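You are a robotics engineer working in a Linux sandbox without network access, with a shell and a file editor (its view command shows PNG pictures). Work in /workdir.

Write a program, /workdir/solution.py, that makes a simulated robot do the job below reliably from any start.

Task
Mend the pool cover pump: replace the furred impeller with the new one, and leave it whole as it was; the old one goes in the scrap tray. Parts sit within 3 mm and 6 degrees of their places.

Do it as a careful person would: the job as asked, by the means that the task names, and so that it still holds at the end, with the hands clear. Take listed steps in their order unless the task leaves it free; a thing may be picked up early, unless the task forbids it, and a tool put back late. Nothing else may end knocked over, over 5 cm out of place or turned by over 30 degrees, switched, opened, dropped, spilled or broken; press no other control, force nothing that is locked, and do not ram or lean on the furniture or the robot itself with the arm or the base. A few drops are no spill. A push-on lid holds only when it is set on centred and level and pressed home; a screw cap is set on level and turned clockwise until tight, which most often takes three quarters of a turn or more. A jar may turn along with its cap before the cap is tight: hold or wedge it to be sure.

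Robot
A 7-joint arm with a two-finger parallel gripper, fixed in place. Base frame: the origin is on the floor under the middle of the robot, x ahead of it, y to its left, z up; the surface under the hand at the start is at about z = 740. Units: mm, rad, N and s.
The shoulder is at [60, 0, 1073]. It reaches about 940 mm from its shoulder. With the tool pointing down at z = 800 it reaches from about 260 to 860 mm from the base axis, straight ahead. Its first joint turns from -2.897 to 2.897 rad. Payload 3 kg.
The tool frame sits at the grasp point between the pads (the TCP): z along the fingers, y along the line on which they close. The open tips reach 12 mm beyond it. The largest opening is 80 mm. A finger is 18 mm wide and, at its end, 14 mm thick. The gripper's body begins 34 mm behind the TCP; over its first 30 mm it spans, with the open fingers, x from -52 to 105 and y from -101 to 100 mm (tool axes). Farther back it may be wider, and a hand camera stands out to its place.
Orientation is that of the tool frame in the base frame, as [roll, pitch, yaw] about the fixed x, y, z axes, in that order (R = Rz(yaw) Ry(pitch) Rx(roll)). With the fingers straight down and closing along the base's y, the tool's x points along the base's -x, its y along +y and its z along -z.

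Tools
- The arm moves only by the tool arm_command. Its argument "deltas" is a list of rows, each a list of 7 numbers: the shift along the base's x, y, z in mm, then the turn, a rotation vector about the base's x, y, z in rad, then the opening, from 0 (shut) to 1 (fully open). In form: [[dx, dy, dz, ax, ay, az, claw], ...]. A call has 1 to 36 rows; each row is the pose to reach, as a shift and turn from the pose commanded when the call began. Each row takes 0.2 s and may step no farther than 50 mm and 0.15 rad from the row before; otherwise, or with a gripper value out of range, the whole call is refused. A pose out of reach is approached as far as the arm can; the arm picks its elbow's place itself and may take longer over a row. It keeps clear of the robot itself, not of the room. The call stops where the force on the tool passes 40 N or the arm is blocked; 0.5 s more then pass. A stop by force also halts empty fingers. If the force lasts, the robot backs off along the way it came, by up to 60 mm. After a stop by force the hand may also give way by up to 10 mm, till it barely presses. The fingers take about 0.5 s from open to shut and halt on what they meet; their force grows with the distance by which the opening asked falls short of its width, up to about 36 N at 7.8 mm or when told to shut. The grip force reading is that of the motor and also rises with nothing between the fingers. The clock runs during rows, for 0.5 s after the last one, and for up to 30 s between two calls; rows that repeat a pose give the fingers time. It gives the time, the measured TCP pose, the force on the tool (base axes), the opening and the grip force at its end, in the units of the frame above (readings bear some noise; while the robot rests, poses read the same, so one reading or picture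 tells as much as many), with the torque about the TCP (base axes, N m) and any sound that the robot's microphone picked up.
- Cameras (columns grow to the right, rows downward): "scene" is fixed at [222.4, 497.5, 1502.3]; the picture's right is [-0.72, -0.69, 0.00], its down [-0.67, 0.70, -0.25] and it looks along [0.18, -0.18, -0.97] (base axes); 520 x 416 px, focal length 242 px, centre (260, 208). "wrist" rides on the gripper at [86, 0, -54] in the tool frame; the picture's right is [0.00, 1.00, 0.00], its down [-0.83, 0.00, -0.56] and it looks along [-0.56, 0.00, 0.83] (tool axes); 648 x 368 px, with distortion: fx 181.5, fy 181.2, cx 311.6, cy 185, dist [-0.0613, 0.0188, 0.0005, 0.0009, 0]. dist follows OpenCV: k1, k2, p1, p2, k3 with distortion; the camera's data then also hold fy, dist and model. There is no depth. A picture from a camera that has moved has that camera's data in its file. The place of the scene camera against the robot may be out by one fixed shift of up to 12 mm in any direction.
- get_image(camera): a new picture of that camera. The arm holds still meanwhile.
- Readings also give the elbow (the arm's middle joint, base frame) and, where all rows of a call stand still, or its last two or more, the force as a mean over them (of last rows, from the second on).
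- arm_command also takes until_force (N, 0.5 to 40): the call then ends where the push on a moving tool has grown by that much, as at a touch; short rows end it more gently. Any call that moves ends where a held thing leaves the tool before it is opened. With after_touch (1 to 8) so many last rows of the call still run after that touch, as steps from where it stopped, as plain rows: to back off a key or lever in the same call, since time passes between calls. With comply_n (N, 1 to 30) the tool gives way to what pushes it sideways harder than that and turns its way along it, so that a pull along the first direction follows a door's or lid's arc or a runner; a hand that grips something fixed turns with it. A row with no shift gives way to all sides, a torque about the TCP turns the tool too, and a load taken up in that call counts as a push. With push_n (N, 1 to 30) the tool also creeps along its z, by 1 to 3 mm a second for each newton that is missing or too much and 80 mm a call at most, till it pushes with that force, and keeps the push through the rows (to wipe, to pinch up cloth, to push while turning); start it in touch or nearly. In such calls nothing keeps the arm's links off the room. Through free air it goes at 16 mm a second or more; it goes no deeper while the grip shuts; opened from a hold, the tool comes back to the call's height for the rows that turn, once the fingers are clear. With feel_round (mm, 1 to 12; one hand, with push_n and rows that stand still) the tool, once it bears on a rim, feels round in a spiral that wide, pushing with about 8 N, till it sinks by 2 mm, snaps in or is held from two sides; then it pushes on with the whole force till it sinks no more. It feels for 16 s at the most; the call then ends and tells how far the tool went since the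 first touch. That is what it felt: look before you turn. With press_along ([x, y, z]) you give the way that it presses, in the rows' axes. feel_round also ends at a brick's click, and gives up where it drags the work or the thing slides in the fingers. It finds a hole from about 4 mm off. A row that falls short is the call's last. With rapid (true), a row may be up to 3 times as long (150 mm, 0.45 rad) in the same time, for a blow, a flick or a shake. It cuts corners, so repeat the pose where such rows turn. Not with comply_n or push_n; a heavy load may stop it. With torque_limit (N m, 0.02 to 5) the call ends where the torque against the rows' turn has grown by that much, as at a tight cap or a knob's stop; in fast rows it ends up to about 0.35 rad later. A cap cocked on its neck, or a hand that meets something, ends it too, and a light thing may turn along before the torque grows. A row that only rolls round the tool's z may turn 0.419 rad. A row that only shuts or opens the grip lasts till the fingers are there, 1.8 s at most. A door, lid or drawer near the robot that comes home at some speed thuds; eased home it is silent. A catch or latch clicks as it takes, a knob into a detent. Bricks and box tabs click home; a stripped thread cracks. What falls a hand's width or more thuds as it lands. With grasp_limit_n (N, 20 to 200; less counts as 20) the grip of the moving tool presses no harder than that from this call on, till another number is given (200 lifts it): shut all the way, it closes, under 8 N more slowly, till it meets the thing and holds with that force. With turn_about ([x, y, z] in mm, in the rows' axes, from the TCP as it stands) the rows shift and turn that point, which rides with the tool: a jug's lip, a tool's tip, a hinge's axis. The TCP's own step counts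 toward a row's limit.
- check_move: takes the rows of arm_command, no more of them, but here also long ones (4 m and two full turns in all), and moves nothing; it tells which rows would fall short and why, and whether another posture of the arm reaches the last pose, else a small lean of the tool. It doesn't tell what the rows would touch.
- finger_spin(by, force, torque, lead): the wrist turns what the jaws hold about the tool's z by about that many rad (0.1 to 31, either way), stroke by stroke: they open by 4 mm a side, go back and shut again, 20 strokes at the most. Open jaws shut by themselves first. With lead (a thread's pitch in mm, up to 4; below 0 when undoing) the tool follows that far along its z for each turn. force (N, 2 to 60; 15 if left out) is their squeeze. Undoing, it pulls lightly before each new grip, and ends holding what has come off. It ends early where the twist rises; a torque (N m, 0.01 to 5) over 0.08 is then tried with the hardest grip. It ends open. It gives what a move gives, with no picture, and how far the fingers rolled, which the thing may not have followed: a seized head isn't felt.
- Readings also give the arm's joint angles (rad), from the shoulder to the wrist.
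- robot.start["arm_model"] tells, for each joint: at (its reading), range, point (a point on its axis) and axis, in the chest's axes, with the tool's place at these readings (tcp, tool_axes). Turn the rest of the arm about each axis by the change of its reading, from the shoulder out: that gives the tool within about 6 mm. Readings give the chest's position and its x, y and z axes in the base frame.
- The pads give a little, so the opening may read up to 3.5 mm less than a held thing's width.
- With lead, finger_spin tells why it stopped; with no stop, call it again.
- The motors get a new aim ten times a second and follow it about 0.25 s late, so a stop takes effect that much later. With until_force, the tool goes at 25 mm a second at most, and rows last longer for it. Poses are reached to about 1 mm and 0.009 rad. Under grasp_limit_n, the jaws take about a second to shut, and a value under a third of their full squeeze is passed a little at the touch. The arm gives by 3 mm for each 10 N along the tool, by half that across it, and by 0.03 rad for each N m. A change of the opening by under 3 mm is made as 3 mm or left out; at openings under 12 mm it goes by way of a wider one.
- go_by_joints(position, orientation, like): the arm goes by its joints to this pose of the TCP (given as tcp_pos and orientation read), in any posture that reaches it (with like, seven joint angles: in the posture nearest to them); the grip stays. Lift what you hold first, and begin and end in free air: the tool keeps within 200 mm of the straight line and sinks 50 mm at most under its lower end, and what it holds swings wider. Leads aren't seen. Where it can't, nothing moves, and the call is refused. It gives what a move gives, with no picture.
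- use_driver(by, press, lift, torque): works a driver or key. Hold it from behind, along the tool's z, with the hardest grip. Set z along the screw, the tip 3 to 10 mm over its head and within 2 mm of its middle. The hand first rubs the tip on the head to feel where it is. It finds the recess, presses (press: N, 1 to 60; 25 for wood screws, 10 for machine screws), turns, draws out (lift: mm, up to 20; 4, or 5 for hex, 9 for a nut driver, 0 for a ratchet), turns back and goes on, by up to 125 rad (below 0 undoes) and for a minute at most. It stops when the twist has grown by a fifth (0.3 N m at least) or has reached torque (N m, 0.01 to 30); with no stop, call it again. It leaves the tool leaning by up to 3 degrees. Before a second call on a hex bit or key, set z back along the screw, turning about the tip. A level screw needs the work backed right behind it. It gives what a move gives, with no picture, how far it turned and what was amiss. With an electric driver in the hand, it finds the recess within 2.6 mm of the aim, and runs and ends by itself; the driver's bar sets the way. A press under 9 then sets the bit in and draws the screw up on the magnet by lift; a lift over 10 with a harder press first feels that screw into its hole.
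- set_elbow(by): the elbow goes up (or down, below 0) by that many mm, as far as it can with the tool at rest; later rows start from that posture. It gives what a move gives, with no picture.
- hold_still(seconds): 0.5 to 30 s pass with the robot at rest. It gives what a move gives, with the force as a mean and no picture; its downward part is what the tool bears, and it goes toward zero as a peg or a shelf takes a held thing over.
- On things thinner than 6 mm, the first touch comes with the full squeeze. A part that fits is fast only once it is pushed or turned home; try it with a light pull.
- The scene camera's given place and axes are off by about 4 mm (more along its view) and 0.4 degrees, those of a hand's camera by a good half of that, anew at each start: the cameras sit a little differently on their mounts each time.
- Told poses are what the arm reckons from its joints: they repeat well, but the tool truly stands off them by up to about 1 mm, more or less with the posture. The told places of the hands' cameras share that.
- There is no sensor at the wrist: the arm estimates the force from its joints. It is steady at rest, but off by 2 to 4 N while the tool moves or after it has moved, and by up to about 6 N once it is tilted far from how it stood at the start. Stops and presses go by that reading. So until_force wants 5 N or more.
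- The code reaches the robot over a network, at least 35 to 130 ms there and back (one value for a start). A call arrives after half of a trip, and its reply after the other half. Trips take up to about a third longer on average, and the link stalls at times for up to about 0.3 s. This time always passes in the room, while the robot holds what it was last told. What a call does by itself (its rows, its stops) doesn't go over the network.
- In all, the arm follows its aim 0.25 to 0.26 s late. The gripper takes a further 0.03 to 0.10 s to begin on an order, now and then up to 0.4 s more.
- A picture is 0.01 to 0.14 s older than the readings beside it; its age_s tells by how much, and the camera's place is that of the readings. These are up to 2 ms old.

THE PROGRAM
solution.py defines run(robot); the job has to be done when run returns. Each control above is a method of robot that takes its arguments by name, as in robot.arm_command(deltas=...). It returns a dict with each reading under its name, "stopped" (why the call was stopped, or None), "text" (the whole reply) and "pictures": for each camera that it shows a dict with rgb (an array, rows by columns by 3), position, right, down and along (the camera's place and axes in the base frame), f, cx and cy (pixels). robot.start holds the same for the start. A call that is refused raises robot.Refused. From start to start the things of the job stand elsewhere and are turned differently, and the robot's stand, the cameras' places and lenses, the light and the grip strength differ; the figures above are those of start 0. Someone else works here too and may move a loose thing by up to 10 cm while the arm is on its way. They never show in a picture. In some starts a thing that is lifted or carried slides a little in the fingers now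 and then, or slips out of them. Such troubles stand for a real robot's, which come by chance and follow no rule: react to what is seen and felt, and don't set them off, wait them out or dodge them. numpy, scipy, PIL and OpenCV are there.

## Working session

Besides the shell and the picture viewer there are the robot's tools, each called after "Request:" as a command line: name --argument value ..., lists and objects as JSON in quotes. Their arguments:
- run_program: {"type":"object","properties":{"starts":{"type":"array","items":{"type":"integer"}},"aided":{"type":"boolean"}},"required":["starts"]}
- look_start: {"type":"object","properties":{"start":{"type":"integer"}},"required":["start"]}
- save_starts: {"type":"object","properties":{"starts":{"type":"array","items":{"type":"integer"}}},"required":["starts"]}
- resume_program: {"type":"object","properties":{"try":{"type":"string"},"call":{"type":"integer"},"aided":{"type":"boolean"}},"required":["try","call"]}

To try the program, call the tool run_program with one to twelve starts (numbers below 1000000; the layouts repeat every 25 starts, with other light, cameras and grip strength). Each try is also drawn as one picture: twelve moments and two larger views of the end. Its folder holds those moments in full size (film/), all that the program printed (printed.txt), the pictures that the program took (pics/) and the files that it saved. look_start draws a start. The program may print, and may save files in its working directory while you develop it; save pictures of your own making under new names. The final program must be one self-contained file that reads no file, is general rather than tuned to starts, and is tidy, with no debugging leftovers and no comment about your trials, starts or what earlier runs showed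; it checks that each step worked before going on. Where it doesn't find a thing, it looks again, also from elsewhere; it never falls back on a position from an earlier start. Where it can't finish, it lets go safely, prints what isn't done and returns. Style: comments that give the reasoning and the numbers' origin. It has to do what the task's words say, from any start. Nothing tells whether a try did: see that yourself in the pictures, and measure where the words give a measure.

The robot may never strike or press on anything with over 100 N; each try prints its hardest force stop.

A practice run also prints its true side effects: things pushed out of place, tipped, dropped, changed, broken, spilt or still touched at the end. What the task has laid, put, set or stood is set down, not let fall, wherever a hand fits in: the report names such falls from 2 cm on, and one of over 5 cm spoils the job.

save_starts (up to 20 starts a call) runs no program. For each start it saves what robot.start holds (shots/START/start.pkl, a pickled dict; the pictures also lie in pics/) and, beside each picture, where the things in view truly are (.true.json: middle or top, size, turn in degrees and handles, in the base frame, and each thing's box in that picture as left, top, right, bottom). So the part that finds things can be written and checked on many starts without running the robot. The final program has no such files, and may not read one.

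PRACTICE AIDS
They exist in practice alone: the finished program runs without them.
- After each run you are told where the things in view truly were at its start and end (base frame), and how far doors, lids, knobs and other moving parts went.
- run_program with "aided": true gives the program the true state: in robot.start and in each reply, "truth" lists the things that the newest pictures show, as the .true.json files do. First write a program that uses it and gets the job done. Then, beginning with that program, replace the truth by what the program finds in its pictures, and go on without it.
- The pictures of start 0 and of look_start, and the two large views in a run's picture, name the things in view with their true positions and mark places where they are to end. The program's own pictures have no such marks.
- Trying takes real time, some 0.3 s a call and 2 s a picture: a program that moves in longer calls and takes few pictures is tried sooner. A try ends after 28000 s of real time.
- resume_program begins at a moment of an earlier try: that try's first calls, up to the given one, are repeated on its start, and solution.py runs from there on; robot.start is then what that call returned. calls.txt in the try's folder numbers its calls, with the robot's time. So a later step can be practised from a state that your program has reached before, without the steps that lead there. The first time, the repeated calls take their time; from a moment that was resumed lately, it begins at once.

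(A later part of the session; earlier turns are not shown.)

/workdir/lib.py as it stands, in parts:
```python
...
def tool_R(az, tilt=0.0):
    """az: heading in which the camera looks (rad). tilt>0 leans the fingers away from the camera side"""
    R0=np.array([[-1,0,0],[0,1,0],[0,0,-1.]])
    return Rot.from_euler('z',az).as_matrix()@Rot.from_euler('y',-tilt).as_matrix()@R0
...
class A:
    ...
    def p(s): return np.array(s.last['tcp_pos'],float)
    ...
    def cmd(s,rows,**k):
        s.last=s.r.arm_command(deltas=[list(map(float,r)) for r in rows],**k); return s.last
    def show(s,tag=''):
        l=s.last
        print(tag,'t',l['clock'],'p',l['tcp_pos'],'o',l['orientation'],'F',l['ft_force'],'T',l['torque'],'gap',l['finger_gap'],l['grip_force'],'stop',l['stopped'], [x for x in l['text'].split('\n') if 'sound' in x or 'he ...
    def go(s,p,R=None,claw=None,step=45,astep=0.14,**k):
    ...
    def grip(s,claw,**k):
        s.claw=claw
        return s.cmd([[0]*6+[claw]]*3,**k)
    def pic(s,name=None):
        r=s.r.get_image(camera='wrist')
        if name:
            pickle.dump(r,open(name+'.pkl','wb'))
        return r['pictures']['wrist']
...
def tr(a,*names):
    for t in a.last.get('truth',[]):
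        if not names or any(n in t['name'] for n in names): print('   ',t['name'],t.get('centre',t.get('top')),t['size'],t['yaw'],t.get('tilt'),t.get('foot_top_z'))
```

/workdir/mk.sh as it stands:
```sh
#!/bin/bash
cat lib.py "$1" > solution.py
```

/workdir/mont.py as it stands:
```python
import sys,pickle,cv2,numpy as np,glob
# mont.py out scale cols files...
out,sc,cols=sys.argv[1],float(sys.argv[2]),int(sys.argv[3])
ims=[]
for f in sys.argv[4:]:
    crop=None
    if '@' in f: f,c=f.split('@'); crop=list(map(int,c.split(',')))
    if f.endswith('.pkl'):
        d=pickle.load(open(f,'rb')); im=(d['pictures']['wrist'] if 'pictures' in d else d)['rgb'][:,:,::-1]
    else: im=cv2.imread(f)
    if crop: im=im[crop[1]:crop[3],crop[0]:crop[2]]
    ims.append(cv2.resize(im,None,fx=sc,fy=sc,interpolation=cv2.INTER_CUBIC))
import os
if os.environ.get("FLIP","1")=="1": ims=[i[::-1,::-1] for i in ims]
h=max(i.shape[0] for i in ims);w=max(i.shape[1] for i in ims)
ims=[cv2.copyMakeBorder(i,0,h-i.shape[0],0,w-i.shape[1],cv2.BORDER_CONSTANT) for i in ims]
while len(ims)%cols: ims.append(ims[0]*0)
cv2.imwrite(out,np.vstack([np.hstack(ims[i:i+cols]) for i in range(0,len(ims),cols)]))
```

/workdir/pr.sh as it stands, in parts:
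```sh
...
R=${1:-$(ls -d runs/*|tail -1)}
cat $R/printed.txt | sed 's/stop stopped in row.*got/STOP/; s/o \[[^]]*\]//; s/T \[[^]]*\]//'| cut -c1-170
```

```bash
cd /workdir; R=$(ls -d runs/*|tail -1); cat $R/printed.txt | sed 's/stop stopped in row.*got/STOP/; s/o \[[^]]*\]//; s/T \[[^]]*\]//'| cut -c1-150 ; python3 mont.py pics/m.png 2 3 $(for i in 0 1 2 3 4 5; do echo $R/a$i.pkl@190,60,440,310; done); tail -1 $R/calls.txt
```

```text
 t 139.5 p [439.8, 644.1, 852.6]  F [1.3, -0.5, 1.2]  gap 40.2 36.4 STOP []
 t 140.9 p [439.8, 644.2, 852.6]  F [1.2, 0.0, 0.3]  gap 56.3 0.0 stop None []
 t 142.3 p [440.1, 643.3, 899.2]  F [0.4, 0.0, -0.3]  gap 56.3 0.0 stop None []
    new impeller [440.0, 644.0, 825.0] [41.0, 41.0, 61.0] -169.0 0 [794.0, 855.0]
 t 145.8 p [410.5, 509.7, 771.2]  F [1.0, -0.6, 1.0]  gap 80.1 0.0 stop None []
 t 147.2 p [411.0, 509.5, 771.1]  F [1.2, -0.3, 0.4]  gap 57.0 36.0 stop None []
    pump chamber [439.0, 643.0, 897.0] [56.0, 56.0, 60.0] 10.0 0 [867.0, 928.0]
(3, 0) t 155.5 p [443.0, 644.3, 864.3]  F [0.0, -1.8, 0.4]  gap 57.0 36.1 STOP []
    pump chamber [443.0, 643.0, 863.0] [56.0, 56.0, 60.0] 10.0 0 [833.0, 893.0]
 t 156.8 p [443.2, 643.3, 884.8]  F [1.0, 0.3, 0.1]  gap 57.0 36.6 stop None []
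(-3, 0) t 160.9 p [437.6, 644.4, 864.2]  F [1.1, -0.6, 1.0]  gap 57.0 35.6 STOP []
    pump chamber [437.0, 643.0, 863.0] [56.0, 56.0, 60.0] 11.0 1 [833.0, 893.0]
 t 162.2 p [436.1, 643.8, 884.9]  F [1.2, 0.1, 0.2]  gap 57.0 35.5 stop None []
(0, 2) t 166.4 p [440.4, 644.9, 860.6]  F [1.5, 0.5, 0.7]  gap 57.0 36.1 STOP []
    pump chamber [440.0, 644.0, 859.0] [56.0, 56.0, 60.0] 11.0 0 [829.0, 889.0]
 t 167.6 p [440.0, 646.9, 884.8]  F [0.0, -0.2, 0.2]  gap 57.0 36.3 stop None []
(0, 0) t 172.3 p [440.0, 644.2, 860.6]  F [0.6, -0.7, 1.7]  gap 57.0 36.2 STOP []
    pump chamber [440.0, 643.0, 859.0] [56.0, 56.0, 60.0] 11.0 0 [829.0, 890.0]
 t 173.5 p [439.8, 643.9, 885.1]  F [0.1, 0.0, -0.2]  gap 57.0 36.3 stop None []
 t 177.1 p [440.2, 644.1, 860.7]  F [0.5, 0.4, -0.1]  gap 57.0 35.7 STOP []
push t 177.8 p [440.3, 644.2, 860.6]  F [0.2, -0.2, 2.3]  gap 57.0 36.3 stop None []
push t 178.6 p [440.4, 644.3, 860.5]  F [-0.1, -0.5, 5.4]  gap 57.0 36.1 stop None []
push t 179.4 p [440.2, 644.2, 860.5]  F [0.9, 0.1, 6.8]  gap 57.0 36.4 stop None []
push t 180.2 p [440.5, 644.8, 860.5]  F [-0.6, -1.4, 10.0]  gap 57.0 35.8 stop None []
push t 180.9 p [440.6, 645.0, 860.4]  F [0.5, -0.9, 11.5]  gap 57.0 36.1 stop None []
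push t 181.7 p [440.6, 645.0, 860.3]  F [-0.3, -2.3, 14.8]  gap 57.0 36.4 stop None []
    filter foam [440.0, 644.0, 874.0] [48.0, 48.0, 25.0] 10.0 0 [862.0, 887.0]
    pump chamber [440.0, 644.0, 859.0] [56.0, 56.0, 60.0] 11.0 0 [829.0, 889.0]
ease t 182.6 p [440.2, 644.6, 860.6]  F [0.6, 0.2, 4.4]  gap 57.0 36.3 stop None []
 t 184.3 p [440.2, 644.5, 860.6]  F [0.3, -0.5, 0.6]  gap 80.1 0.0 stop None []
    filter foam [441.0, 643.0, 875.0] [48.0, 48.0, 25.0] 16.0 0 [862.0, 887.0]
    pump chamber [440.0, 644.0, 859.0] [56.0, 56.0, 60.0] 15.0 0 [829.0, 889.0]
 t 189.3 p [560.3, 568.7, 799.0]  F [-0.3, 0.3, -0.2]  gap 80.1 0.0 stop None []
 t 190.7 p [560.1, 568.5, 798.7]  F [-0.5, 0.5, -0.5]  gap 65.5 36.0 stop None []
    strainer cage [442.0, 645.0, 944.0] [63.0, 63.0, 85.0] 10.0 1 [901.0, 987.0]
(3, 0) t 198.1 p [442.3, 644.8, 920.3]  F [-0.3, -1.2, 1.5]  gap 65.5 35.8 STOP []
    strainer cage [443.0, 646.0, 904.0] [63.0, 63.0, 85.0] 11.0 1 [861.0, 947.0]
 t 199.0 p [443.4, 643.5, 929.5]  F [0.4, -1.4, 0.0]  gap 65.5 35.8 stop None []
(-3, 0) t 202.4 p [437.7, 644.5, 906.9]  F [0.5, -1.2, 1.3]  gap 65.5 35.7 STOP []
    strainer cage [439.0, 645.0, 891.0] [63.0, 63.0, 85.0] 10.0 1 [848.0, 934.0]
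 t 203.8 p [436.2, 643.8, 929.4]  F [0.8, -0.8, -1.1]  gap 65.5 36.0 stop None []
(0, 2) t 208.6 p [440.0, 645.9, 889.0]  F [2.0, -1.3, 1.5]  gap 65.5 36.4 STOP []
    strainer cage [441.0, 646.0, 873.0] [63.0, 63.0, 85.0] 11.0 3 [828.0, 918.0]
 t 210.2 p [440.4, 646.1, 930.3]  F [1.0, -0.5, -2.6]  gap 65.5 36.1 stop None []
(0, 0) t 214.8 p [439.9, 643.9, 888.2]  F [0.9, -0.7, 0.9]  gap 65.5 36.2 STOP []
    strainer cage [441.0, 645.0, 872.0] [63.0, 63.0, 85.0] 11.0 1 [829.0, 916.0]
 t 216.5 p [440.4, 643.8, 930.0]  F [1.3, -0.1, -1.8]  gap 65.5 35.7 stop None []
 t 220.4 p [439.6, 644.1, 888.3]  F [0.4, -1.0, 0.4]  gap 65.5 35.9 STOP []
push t 221.2 p [439.4, 644.3, 888.2]  F [-0.1, -1.1, 3.4]  gap 65.5 35.9 stop None []
push t 221.9 p [439.5, 644.3, 888.0]  F [-0.2, -1.3, 3.9]  gap 65.5 35.6 stop None []
push t 222.7 p [439.5, 644.3, 887.8]  F [-0.9, -1.9, 5.8]  gap 65.5 36.5 stop None []
push t 223.5 p [439.6, 644.2, 887.4]  F [-1.3, -2.8, 8.7]  gap 65.5 35.6 stop None []
push t 224.2 p [439.6, 644.2, 887.3]  F [-1.7, -3.4, 10.6]  gap 65.5 36.0 stop None []
push t 225.0 p [439.7, 644.3, 887.2]  F [-1.8, -3.6, 12.1]  gap 65.5 36.1 stop None []
ease t 225.8 p [439.7, 644.2, 887.8]  F [-0.4, -1.1, 3.7]  gap 65.5 35.4 stop None []
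 t 227.6 p [439.6, 644.2, 888.3]  F [0.7, -0.2, -0.6]  gap 79.4 0.0 stop None []
    strainer cage [441.0, 643.0, 872.0] [63.0, 63.0, 85.0] 10.0 0 [829.0, 914.0]
205 229.2 s get_image
```

View /workdir/pics/m.png

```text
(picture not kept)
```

```bash
cd /workdir; grep -n "17[0-9]\.[0-9] s\|18[0-9]\.[0-9] s" runs/009_start0/calls.txt | tr '\n' ';'; cat > e7.py <<'E'
def run(robot):
    a=A(robot)
    r=np.radians
    az=r(59.5); R=tool_R(az,r(10)); a.claw=0
    for i in range(10):
        a.cmd([[0,0,-1.5,0,0,0,0]]);a.show('push')
        if a.last['ft_force'][2]>30: break
    print(a.last['text'])
    a.pic('a2');tr(a,'chamber','foam')
    a.cmd([[0,0,a.last['ft_force'][2]*0.4,0,0,0,0]]);a.show('ease')
    a.grip(1);a.show()
    a.go([440,644,930],R,step=15)
    a.pic('a3');tr(a,'chamber','foam')
    Rc=tool_R(r(55),r(10))
    a.go([560,570,930],Rc);a.go([560,570,799],Rc,step=20);a.show()
    a.grip(0);a.show()
    a.go([560,570,960],Rc,step=20);a.go([440,644,960],Rc,step=25)
    a.go([440,644,880],Rc,step=3,until_force=6);a.show()
    for i in range(14):
        a.cmd([[0,0,-1.5,0,0,0,0]]);a.show('push')
        if a.last['ft_force'][2]>30: break
    a.cmd([[0,0,a.last['ft_force'][2]*0.4,0,0,0,0]]);a.show('ease')
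    a.grip(1);a.show()
    a.go([440,644,960],Rc,step=15)
    a.pic('a5');tr(a,'cage','chamber','foam')
E
./mk.sh e7.py; cat > pr.sh <<'E'
#!/bin/bash
R=${1:-$(ls -d runs/*|tail -1)}
cat $R/printed.txt | sed 's/stop stopped in row.*got/STOP/; s/o \[[^]]*\]//; s/T \[[^]]*\]//'| cut -c1-170
E
chmod +x pr.sh
```

```text
158:158 172.3 s arm_command;159:159 172.3 s get_image;160:160 173.5 s arm_command;161:161 177.1 s arm_command;162:162 177.8 s arm_command;163:163 178.6 s arm_command;164:164 179.4 s arm_command;165:165 180.2 s arm_command;166:166 180.9 s arm_command;167:167 181.7 s arm_command;168:168 181.8 s get_image;169:169 182.6 s arm_command;170:170 184.3 s arm_command;171:171 185.9 s arm_command;172:172 186.0 s get_image;173:173 187.4 s arm_command;174:174 189.3 s arm_command;
```

Request:
resume_program --try "runs/009_start0" --call 167 --aided true

```text
start 0: the program ran to its end; ended at 222 s after 37 calls; force stops 0; side effects: none; picture: runs/010_start0/film.png
truly, at the start (base frame, mm): pool cover pump middle [449.0, 645.0, 787.0], turned 11.0 degrees; new impeller middle [276.0, 437.0, 770.0], turned -153.0 degrees; filter foam middle [440.0, 644.0, 874.0], turned 11.0 degrees; pump chamber middle [440.0, 644.0, 858.0], turned 11.0 degrees; strainer cage middle [440.0, 644.0, 871.0], turned 11.0 degrees; scrap top [240.0, 750.0, 744.0], turned -45.0 degrees; impeller holder middle [537.0, 439.0, 756.0], turned -45.0 degrees
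truly, at the end (base frame, mm): pool cover pump middle [449.0, 645.0, 787.0], turned 11.0 degrees; filter foam middle [440.0, 644.0, 874.0], turned 10.0 degrees; pump chamber middle [441.0, 644.0, 858.0], turned 11.0 degrees; strainer cage middle [441.0, 644.0, 871.0], turned 11.0 degrees; furred impeller middle [240.0, 750.0, 775.0], turned 27.0 degrees; scrap top [240.0, 750.0, 744.0], turned -45.0 degrees; leaflet middle [583.0, 866.0, 873.0], turned -38.0 degrees; scrap tray middle [240.0, 750.0, 752.0], turned -45.0 degrees; impeller holder middle [537.0, 439.0, 756.0], turned -45.0 degrees
w 26: the force on the tool changed by as much as was asked; the commanded pose now lies on the row's line, as far along as the tool got []
push t 207.7 p [439.8, 644.4, 888.1] o [-3.141, 0.173, -2.183] F [1.4, -2.5, 1.4] T [-0.05, 0.12, -0.21] gap 65.5 36.2 stop None []
push t 208.5 p [439.8, 644.5, 888.0] o [-3.141, 0.174, -2.183] F [1.0, -3.4, 4.5] T [-0.11, 0.12, -0.21] gap 65.5 36.3 stop None []
push t 209.3 p [439.9, 644.5, 887.9] o [-3.141, 0.174, -2.183] F [0.8, -4.2, 6.3] T [-0.11, 0.13, -0.22] gap 65.5 35.7 stop None []
push t 210.0 p [440.0, 644.7, 887.9] o [-3.141, 0.174, -2.183] F [0.2, -5.5, 9.2] T [-0.13, 0.17, -0.2] gap 65.5 35.6 stop None []
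push t 210.8 p [439.9, 644.5, 887.8] o [-3.141, 0.178, -2.184] F [0.9, -4.3, 10.6] T [-0.08, 0.16, -0.24] gap 65.5 36.2 stop None []
push t 211.6 p [439.9, 644.6, 887.8] o [-3.14, 0.178, -2.184] F [0.7, -4.3, 13.4] T [-0.11, 0.17, -0.26] gap 65.5 36.6 stop None []
push t 212.4 p [439.9, 644.7, 887.7] o [-3.14, 0.178, -2.184] F [0.6, -4.6, 15.0] T [-0.17, 0.2, -0.26] gap 65.5 36.0 stop None []
push t 213.1 p [440.1, 643.9, 886.8] o [3.141, 0.18, -2.183] F [-2.2, -11.2, 15.9] T [0.41, 0.09, -0.06] gap 65.5 36.4 stop None ['heard: snap']
push t 213.9 p [440.1, 643.7, 886.7] o [3.14, 0.181, -2.183] F [-2.8, -10.3, 19.4] T [-0.07, 0.22, -0.14] gap 65.5 35.9 stop None []
push t 214.7 p [440.1, 643.7, 886.6] o [3.14, 0.183, -2.183] F [-3.7, -11.5, 22.3] T [-0.16, 0.24, -0.15] gap 65.5 36.2 stop None []
push t 215.5 p [440.1, 643.7, 886.6] o [3.14, 0.183, -2.183] F [-3.6, -10.4, 23.0] T [-0.06, 0.23, -0.16] gap 65.5 36.3 stop None []
push t 216.2 p [440.1, 643.8, 886.6] o [3.14, 0.185, -2.183] F [-4.8, -14.3, 27.0] T [-0.04, 0.24, -0.13] gap 65.5 36.2 stop None []
push t 217.0 p [440.1, 643.8, 886.6] o [3.14, 0.187, -2.183] F [-5.2, -13.0, 27.8] T [0.09, 0.19, -0.13] gap 65.5 36.3 stop None []
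push t 217.8 p [440.1, 643.8, 886.6] o [3.14, 0.188, -2.184] F [-6.4, -15.5, 30.7] T [0.14, 0.18, -0.12] gap 65.5 35.8 stop None []
ease t 218.6 p [440.1, 643.8, 886.6] o [3.14, 0.187, -2.184] F [-2.0, -7.6, 11.0] T [0.1, 0.07, -0.17] gap 65.5 35.5 stop None []
 t 220.4 p [440.1, 643.7, 886.6] o [3.14, 0.187, -2.185] F [-0.1, 0.2, -0.8] T [-0.05, 0.27, -0.16] gap 79.4 0.1 stop None []
    filter foam [440.0, 644.0, 874.0] [48.0, 48.0, 25.0] 10.0 0 [861.0, 886.0]
    pump chamber [441.0, 644.0, 858.0] [56.0, 56.0, 60.0] 11.0 0 [828.0, 888.0]
    strainer cage [441.0, 644.0, 871.0] [63.0, 63.0, 85.0] 11.0 0 [828.0, 913.0]
```

```bash
cd /workdir; ./pr.sh
```

```text
push t 182.5 p [440.8, 644.9, 860.1]  F [-0.6, -3.1, 16.2]  gap 57.0 36.1 stop None []
push t 183.2 p [440.5, 644.4, 859.2]  F [-0.6, -4.1, 17.5]  gap 57.0 35.6 stop None ['heard: snap']
push t 184.0 p [440.5, 644.4, 859.2]  F [-1.1, -4.6, 20.0]  gap 57.0 35.9 stop None []
push t 184.8 p [440.5, 644.4, 859.2]  F [-1.8, -5.7, 23.1]  gap 57.0 36.1 stop None []
push t 185.6 p [440.5, 644.4, 859.2]  F [-2.5, -6.7, 24.5]  gap 57.0 35.8 stop None []
push t 186.3 p [440.5, 644.4, 859.2]  F [-3.2, -8.5, 27.8]  gap 57.0 36.3 stop None []
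push t 187.1 p [440.5, 644.4, 859.1]  F [-3.6, -9.2, 29.5]  gap 57.0 36.0 stop None []
push t 187.9 p [440.5, 644.5, 859.0]  F [-4.5, -10.7, 32.3]  gap 57.0 36.3 stop None []
clock: 187.9
tcp_pos: [440.5, 644.5, 859.0]
orientation: [-3.14, 0.187, -2.101]
ft_force: [-4.5, -10.7, 32.3]
torque: [-0.22, 0.18, -0.18]
finger_gap: 57.0
grip_force: 36.3
joint angles: [0.81, 0.813, 0.281, 1.497, -0.309, 0.688, 0.169]
elbow: [239.1, 220.8, 1233.2]
joints allow a turn about the tool's z of: [2.443, -4.189]
chest position: [-0.6, -0.8, 1073.1]
chest axes: [[1.0, 0.0, 0.0006], [0.0, 1.0, 0.001], [-0.0006, -0.001, 1.0]]
    filter foam [440.0, 644.0, 874.0] [48.0, 48.0, 25.0] 11.0 0 [861.0, 886.0]
    pump chamber [441.0, 644.0, 858.0] [56.0, 56.0, 60.0] 11.0 0 [828.0, 888.0]
ease t 188.8 p [440.5, 644.5, 859.0]  F [0.1, -2.4, 11.6]  gap 57.0 36.4 stop None []
 t 190.6 p [440.5, 644.4, 859.0]  F [0.8, 0.0, 0.6]  gap 80.1 0.0 stop None []
    filter foam [440.0, 644.0, 874.0] [48.0, 48.0, 25.0] 10.0 0 [861.0, 886.0]
    pump chamber [440.0, 644.0, 858.0] [56.0, 56.0, 60.0] 11.0 0 [828.0, 888.0]
 t 195.6 p [560.8, 569.9, 799.3]  F [1.0, -0.2, 1.0]  gap 80.1 0.1 stop None []
 t 196.9 p [560.4, 569.5, 798.4]  F [1.1, -0.5, 0.2]  gap 65.5 36.1 stop None []
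 t 206.9 p [440.0, 644.2, 888.1]  F [0.4, -0.8, -0.4]  gap 65.5 35.8 STOP []
push t 207.7 p [439.8, 644.4, 888.1]  F [1.4, -2.5, 1.4]  gap 65.5 36.2 stop None []
push t 208.5 p [439.8, 644.5, 888.0]  F [1.0, -3.4, 4.5]  gap 65.5 36.3 stop None []
push t 209.3 p [439.9, 644.5, 887.9]  F [0.8, -4.2, 6.3]  gap 65.5 35.7 stop None []
push t 210.0 p [440.0, 644.7, 887.9]  F [0.2, -5.5, 9.2]  gap 65.5 35.6 stop None []
push t 210.8 p [439.9, 644.5, 887.8]  F [0.9, -4.3, 10.6]  gap 65.5 36.2 stop None []
push t 211.6 p [439.9, 644.6, 887.8]  F [0.7, -4.3, 13.4]  gap 65.5 36.6 stop None []
push t 212.4 p [439.9, 644.7, 887.7]  F [0.6, -4.6, 15.0]  gap 65.5 36.0 stop None []
push t 213.1 p [440.1, 643.9, 886.8]  F [-2.2, -11.2, 15.9]  gap 65.5 36.4 stop None ['heard: snap']
push t 213.9 p [440.1, 643.7, 886.7]  F [-2.8, -10.3, 19.4]  gap 65.5 35.9 stop None []
push t 214.7 p [440.1, 643.7, 886.6]  F [-3.7, -11.5, 22.3]  gap 65.5 36.2 stop None []
push t 215.5 p [440.1, 643.7, 886.6]  F [-3.6, -10.4, 23.0]  gap 65.5 36.3 stop None []
push t 216.2 p [440.1, 643.8, 886.6]  F [-4.8, -14.3, 27.0]  gap 65.5 36.2 stop None []
push t 217.0 p [440.1, 643.8, 886.6]  F [-5.2, -13.0, 27.8]  gap 65.5 36.3 stop None []
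push t 217.8 p [440.1, 643.8, 886.6]  F [-6.4, -15.5, 30.7]  gap 65.5 35.8 stop None []
ease t 218.6 p [440.1, 643.8, 886.6]  F [-2.0, -7.6, 11.0]  gap 65.5 35.5 stop None []
 t 220.4 p [440.1, 643.7, 886.6]  F [-0.1, 0.2, -0.8]  gap 79.4 0.1 stop None []
    filter foam [440.0, 644.0, 874.0] [48.0, 48.0, 25.0] 10.0 0 [861.0, 886.0]
    pump chamber [441.0, 644.0, 858.0] [56.0, 56.0, 60.0] 11.0 0 [828.0, 888.0]
    strainer cage [441.0, 644.0, 871.0] [63.0, 63.0, 85.0] 11.0 0 [828.0, 913.0]
```

```bash
cd /workdir; cat > e8.py <<'E'
r=np.radians
SH=np.array([60,0,1073.])
def head(p): return math.atan2(p[1],p[0]-60)
def lean(p,z,lo=10,d=0):
    rho=math.hypot(p[0]-60,p[1])
    for t in range(lo,46):
        w=rho-88*math.cos(r(t))-207*math.sin(r(t))*math.cos(d); h=z+207*math.cos(r(t))-1073
        if math.hypot(w,h)<695: break
    return r(t)
class B(A):
    T={}
    def snap(s,tag):
        res=s.r.get_image(camera='wrist'); s.n+=1
        for t in res.get('truth',[]): s.T[t['name']]=t
        res['all']=dict(s.T); res['pictures']={'wrist':res['pictures']['wrist']}
        pickle.dump(res,open(f'd{s.n:02d}_{tag}.pkl','wb'))
        s.seen={t['name'] for t in res.get('truth',[])}
    def c(s,n): return np.array(s.T[n].get('centre',s.T[n].get('top')))
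    def at(s,xy,z,R=None,**k): return s.go([xy[0],xy[1],z],R,**k)
    def rep(s,tag,n):
        t=s.T[n]; print(tag,s.last['clock'],n,'rel',np.round(s.c(n)-s.p,1),'tilt',t['tilt'],'gap',s.last['finger_gap'],s.last['grip_force'],'' if n in s.seen else 'UNSEEN')
def heard(l): return [x for x in l['text'].split('\n') if 'heard' in x]
def run(robot):
    a=B(robot)
    for t in robot.start['truth']: a.T[t['name']]=t
    h=head(a.p)
    a.go([60+450*math.cos(h),450*math.sin(h),1100],tool_R(h)); a.snap('first')
    P=a.c('strainer cage')[:2]; hp=head(P)
    for dh,rho,z in ((-22,480,1060),(0,430,1060),(22,480,1060)):
        h=hp+r(dh); a.go([60+rho*math.cos(h),rho*math.sin(h),z],tool_R(h)); a.snap('survey')
    print({k:(v.get('centre',v.get('top')),v['yaw'],v.get('tilt')) for k,v in a.T.items()})
    P=a.c('strainer cage')[:2]; hp=head(P); t=lean(P,960); R=tool_R(hp,t)
    a.at(P,1000,R)
    for s in (70,0,-70,-140,0):
        a.at(P,955,R@Rot.from_euler('z',r(-s)).as_matrix()); a.snap('cal')
    P=a.c('strainer cage')[:2]
    obst=[(a.c(n)[:2],rad) for n,rad in (('pool cover pump',85),('new impeller',45),('scrap',75),('impeller holder',50))]
    spots=[]
    for k in range(2):
        best=None
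        for rho in range(440,720,10):
            for dh in range(-40,41,2):
                h=hp+r(dh); q=np.array([60+rho*math.cos(h),rho*math.sin(h)])
                if q.sum()*.7071<430: continue
                cl=min(np.linalg.norm(q-c)-rad for c,rad in obst)
                sc=min(cl,115)-0.1*np.linalg.norm(q-P)
                if best is None or sc>best[0]: best=(sc,q)
        spots.append(best[1]); obst.append((best[1],35))
    def pull(zup,n):
        for i in range(7):
            a.cmd([[0,0,3,0,0,0,0]]); 
            if heard(a.last): break
            f=a.last['ft_force'][2]
        print('pull',i,heard(a.last),f if i else 0)
        a.at(a.p,zup,step=20); a.snap('held'); a.rep('lifted',n)
    def park(q,z,zup,n,R):
        a.at(q,zup,R,step=30); a.snap('held'); a.rep('carried',n)
        a.at(q,z+12,R,step=25); a.at(q,z-8,R,step=3,until_force=6); print('parked',a.p[2])
        a.grip(1); a.at(q,z+50,R,step=25); a.snap('parked'); a.at(q,zup,R)
    def take(n,dz,R,zup,claw=1):
        q=a.c(n); a.at(q,zup,R,claw=claw); 
        for k in range(3):
            a.at(q,q[2]+dz+45,R,step=30); a.snap('hover')
            if np.linalg.norm(a.c(n)-q)<4: break
            print('MOVED',n,q,a.c(n)); q=a.c(n)
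        a.at(q,q[2]+dz,R,step=4,until_force=8); a.grip(0); a.snap('grip'); a.rep('gripped',n)
    def fit(n,dz,R,zup):
        a.at(a.p,zup,step=25); a.snap('held'); a.rep('lifted',n)
        a.at(P,zup,R,step=30); a.snap('held'); a.rep('carried',n)
        off=a.c(n)-a.p
        a.at(P-off[:2],zup-15,R,step=10)
        a.at(P-off[:2],dz-off[2]-8,R,step=3,until_force=6); print('touch',a.p[2]+off[2]-dz)
        if 'imp' not in n:
            for i in range(12):
                a.cmd([[0,0,-1.5,0,0,0,0],[0,0,-3,0,0,0,0]])
                if heard(a.last) or a.last['ft_force'][2]>32: break
            print('push',i,heard(a.last),a.last['ft_force'])
            a.cmd([[0,0,a.last['ft_force'][2]*0.5,0,0,0,0]])
        a.grip(1 if 'imp' not in n else .7); a.at(a.p,a.p[2]+45,step=15); a.snap('fitted'); a.at(a.p,zup+10)
    take('strainer cage',15,R,960); pull(965,'strainer cage')
    Rc=tool_R(head(spots[0]),t); park(spots[0],798,965,'strainer cage',Rc)
    a.at(P,940,R); a.snap('over')
    take('pump chamber',1,R,930); pull(905,'pump chamber')
    Rh=tool_R(head(spots[1]),t); park(spots[1],771,905,'pump chamber',Rh)
    a.at(P,905,R); a.snap('over')
    y=r(a.T['furred impeller']['yaw'])+r(90); d=(y-hp+r(30))%r(60)-r(30); hv=hp+d
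    Q=a.c('scrap'); to=max(lean(Q,830,d=0),lean(P,910,d=d)); Ro=tool_R(hv,to)
    take('furred impeller',27,Ro,905,.75); a.at(a.p,910,step=20); a.snap('held'); a.rep('lifted','furred impeller')
    park(Q,801,910,'furred impeller',tool_R(head(Q),to))
    N=a.c('new impeller'); a.at(N-60*np.array([math.cos(head(N)),math.sin(head(N)),0]),920,tool_R(head(N),r(10))); a.snap('near'); N=a.c('new impeller')
    if a.T['new impeller']['tilt']>20:
        print('LYING',a.T['new impeller'])
        for s in (-60,0,60):
            a.at(N,830,tool_R(head(N)+r(s),r(10))); a.snap('lying')
        a.at(N,920)
    else:
        y=r(a.T['new impeller']['yaw'])+r(90); d=(y-head(N)+r(30))%r(60)-r(30)
        tn=max(lean(N,910,d=d),lean(P,910,d=hv-hp))
        take('new impeller',27,tool_R(head(N)+d,tn),910,.75)
        fit('new impeller',824.5,tool_R(hv,tn),910)
    take('pump chamber',1,Rh,915); fit('pump chamber',858,R,905)
    a.at(a.p,940)
    take('strainer cage',15,Rc,940); fit('strainer cage',870.5,R,960)
E
./mk.sh e8.py
```

```text
(no output)
```

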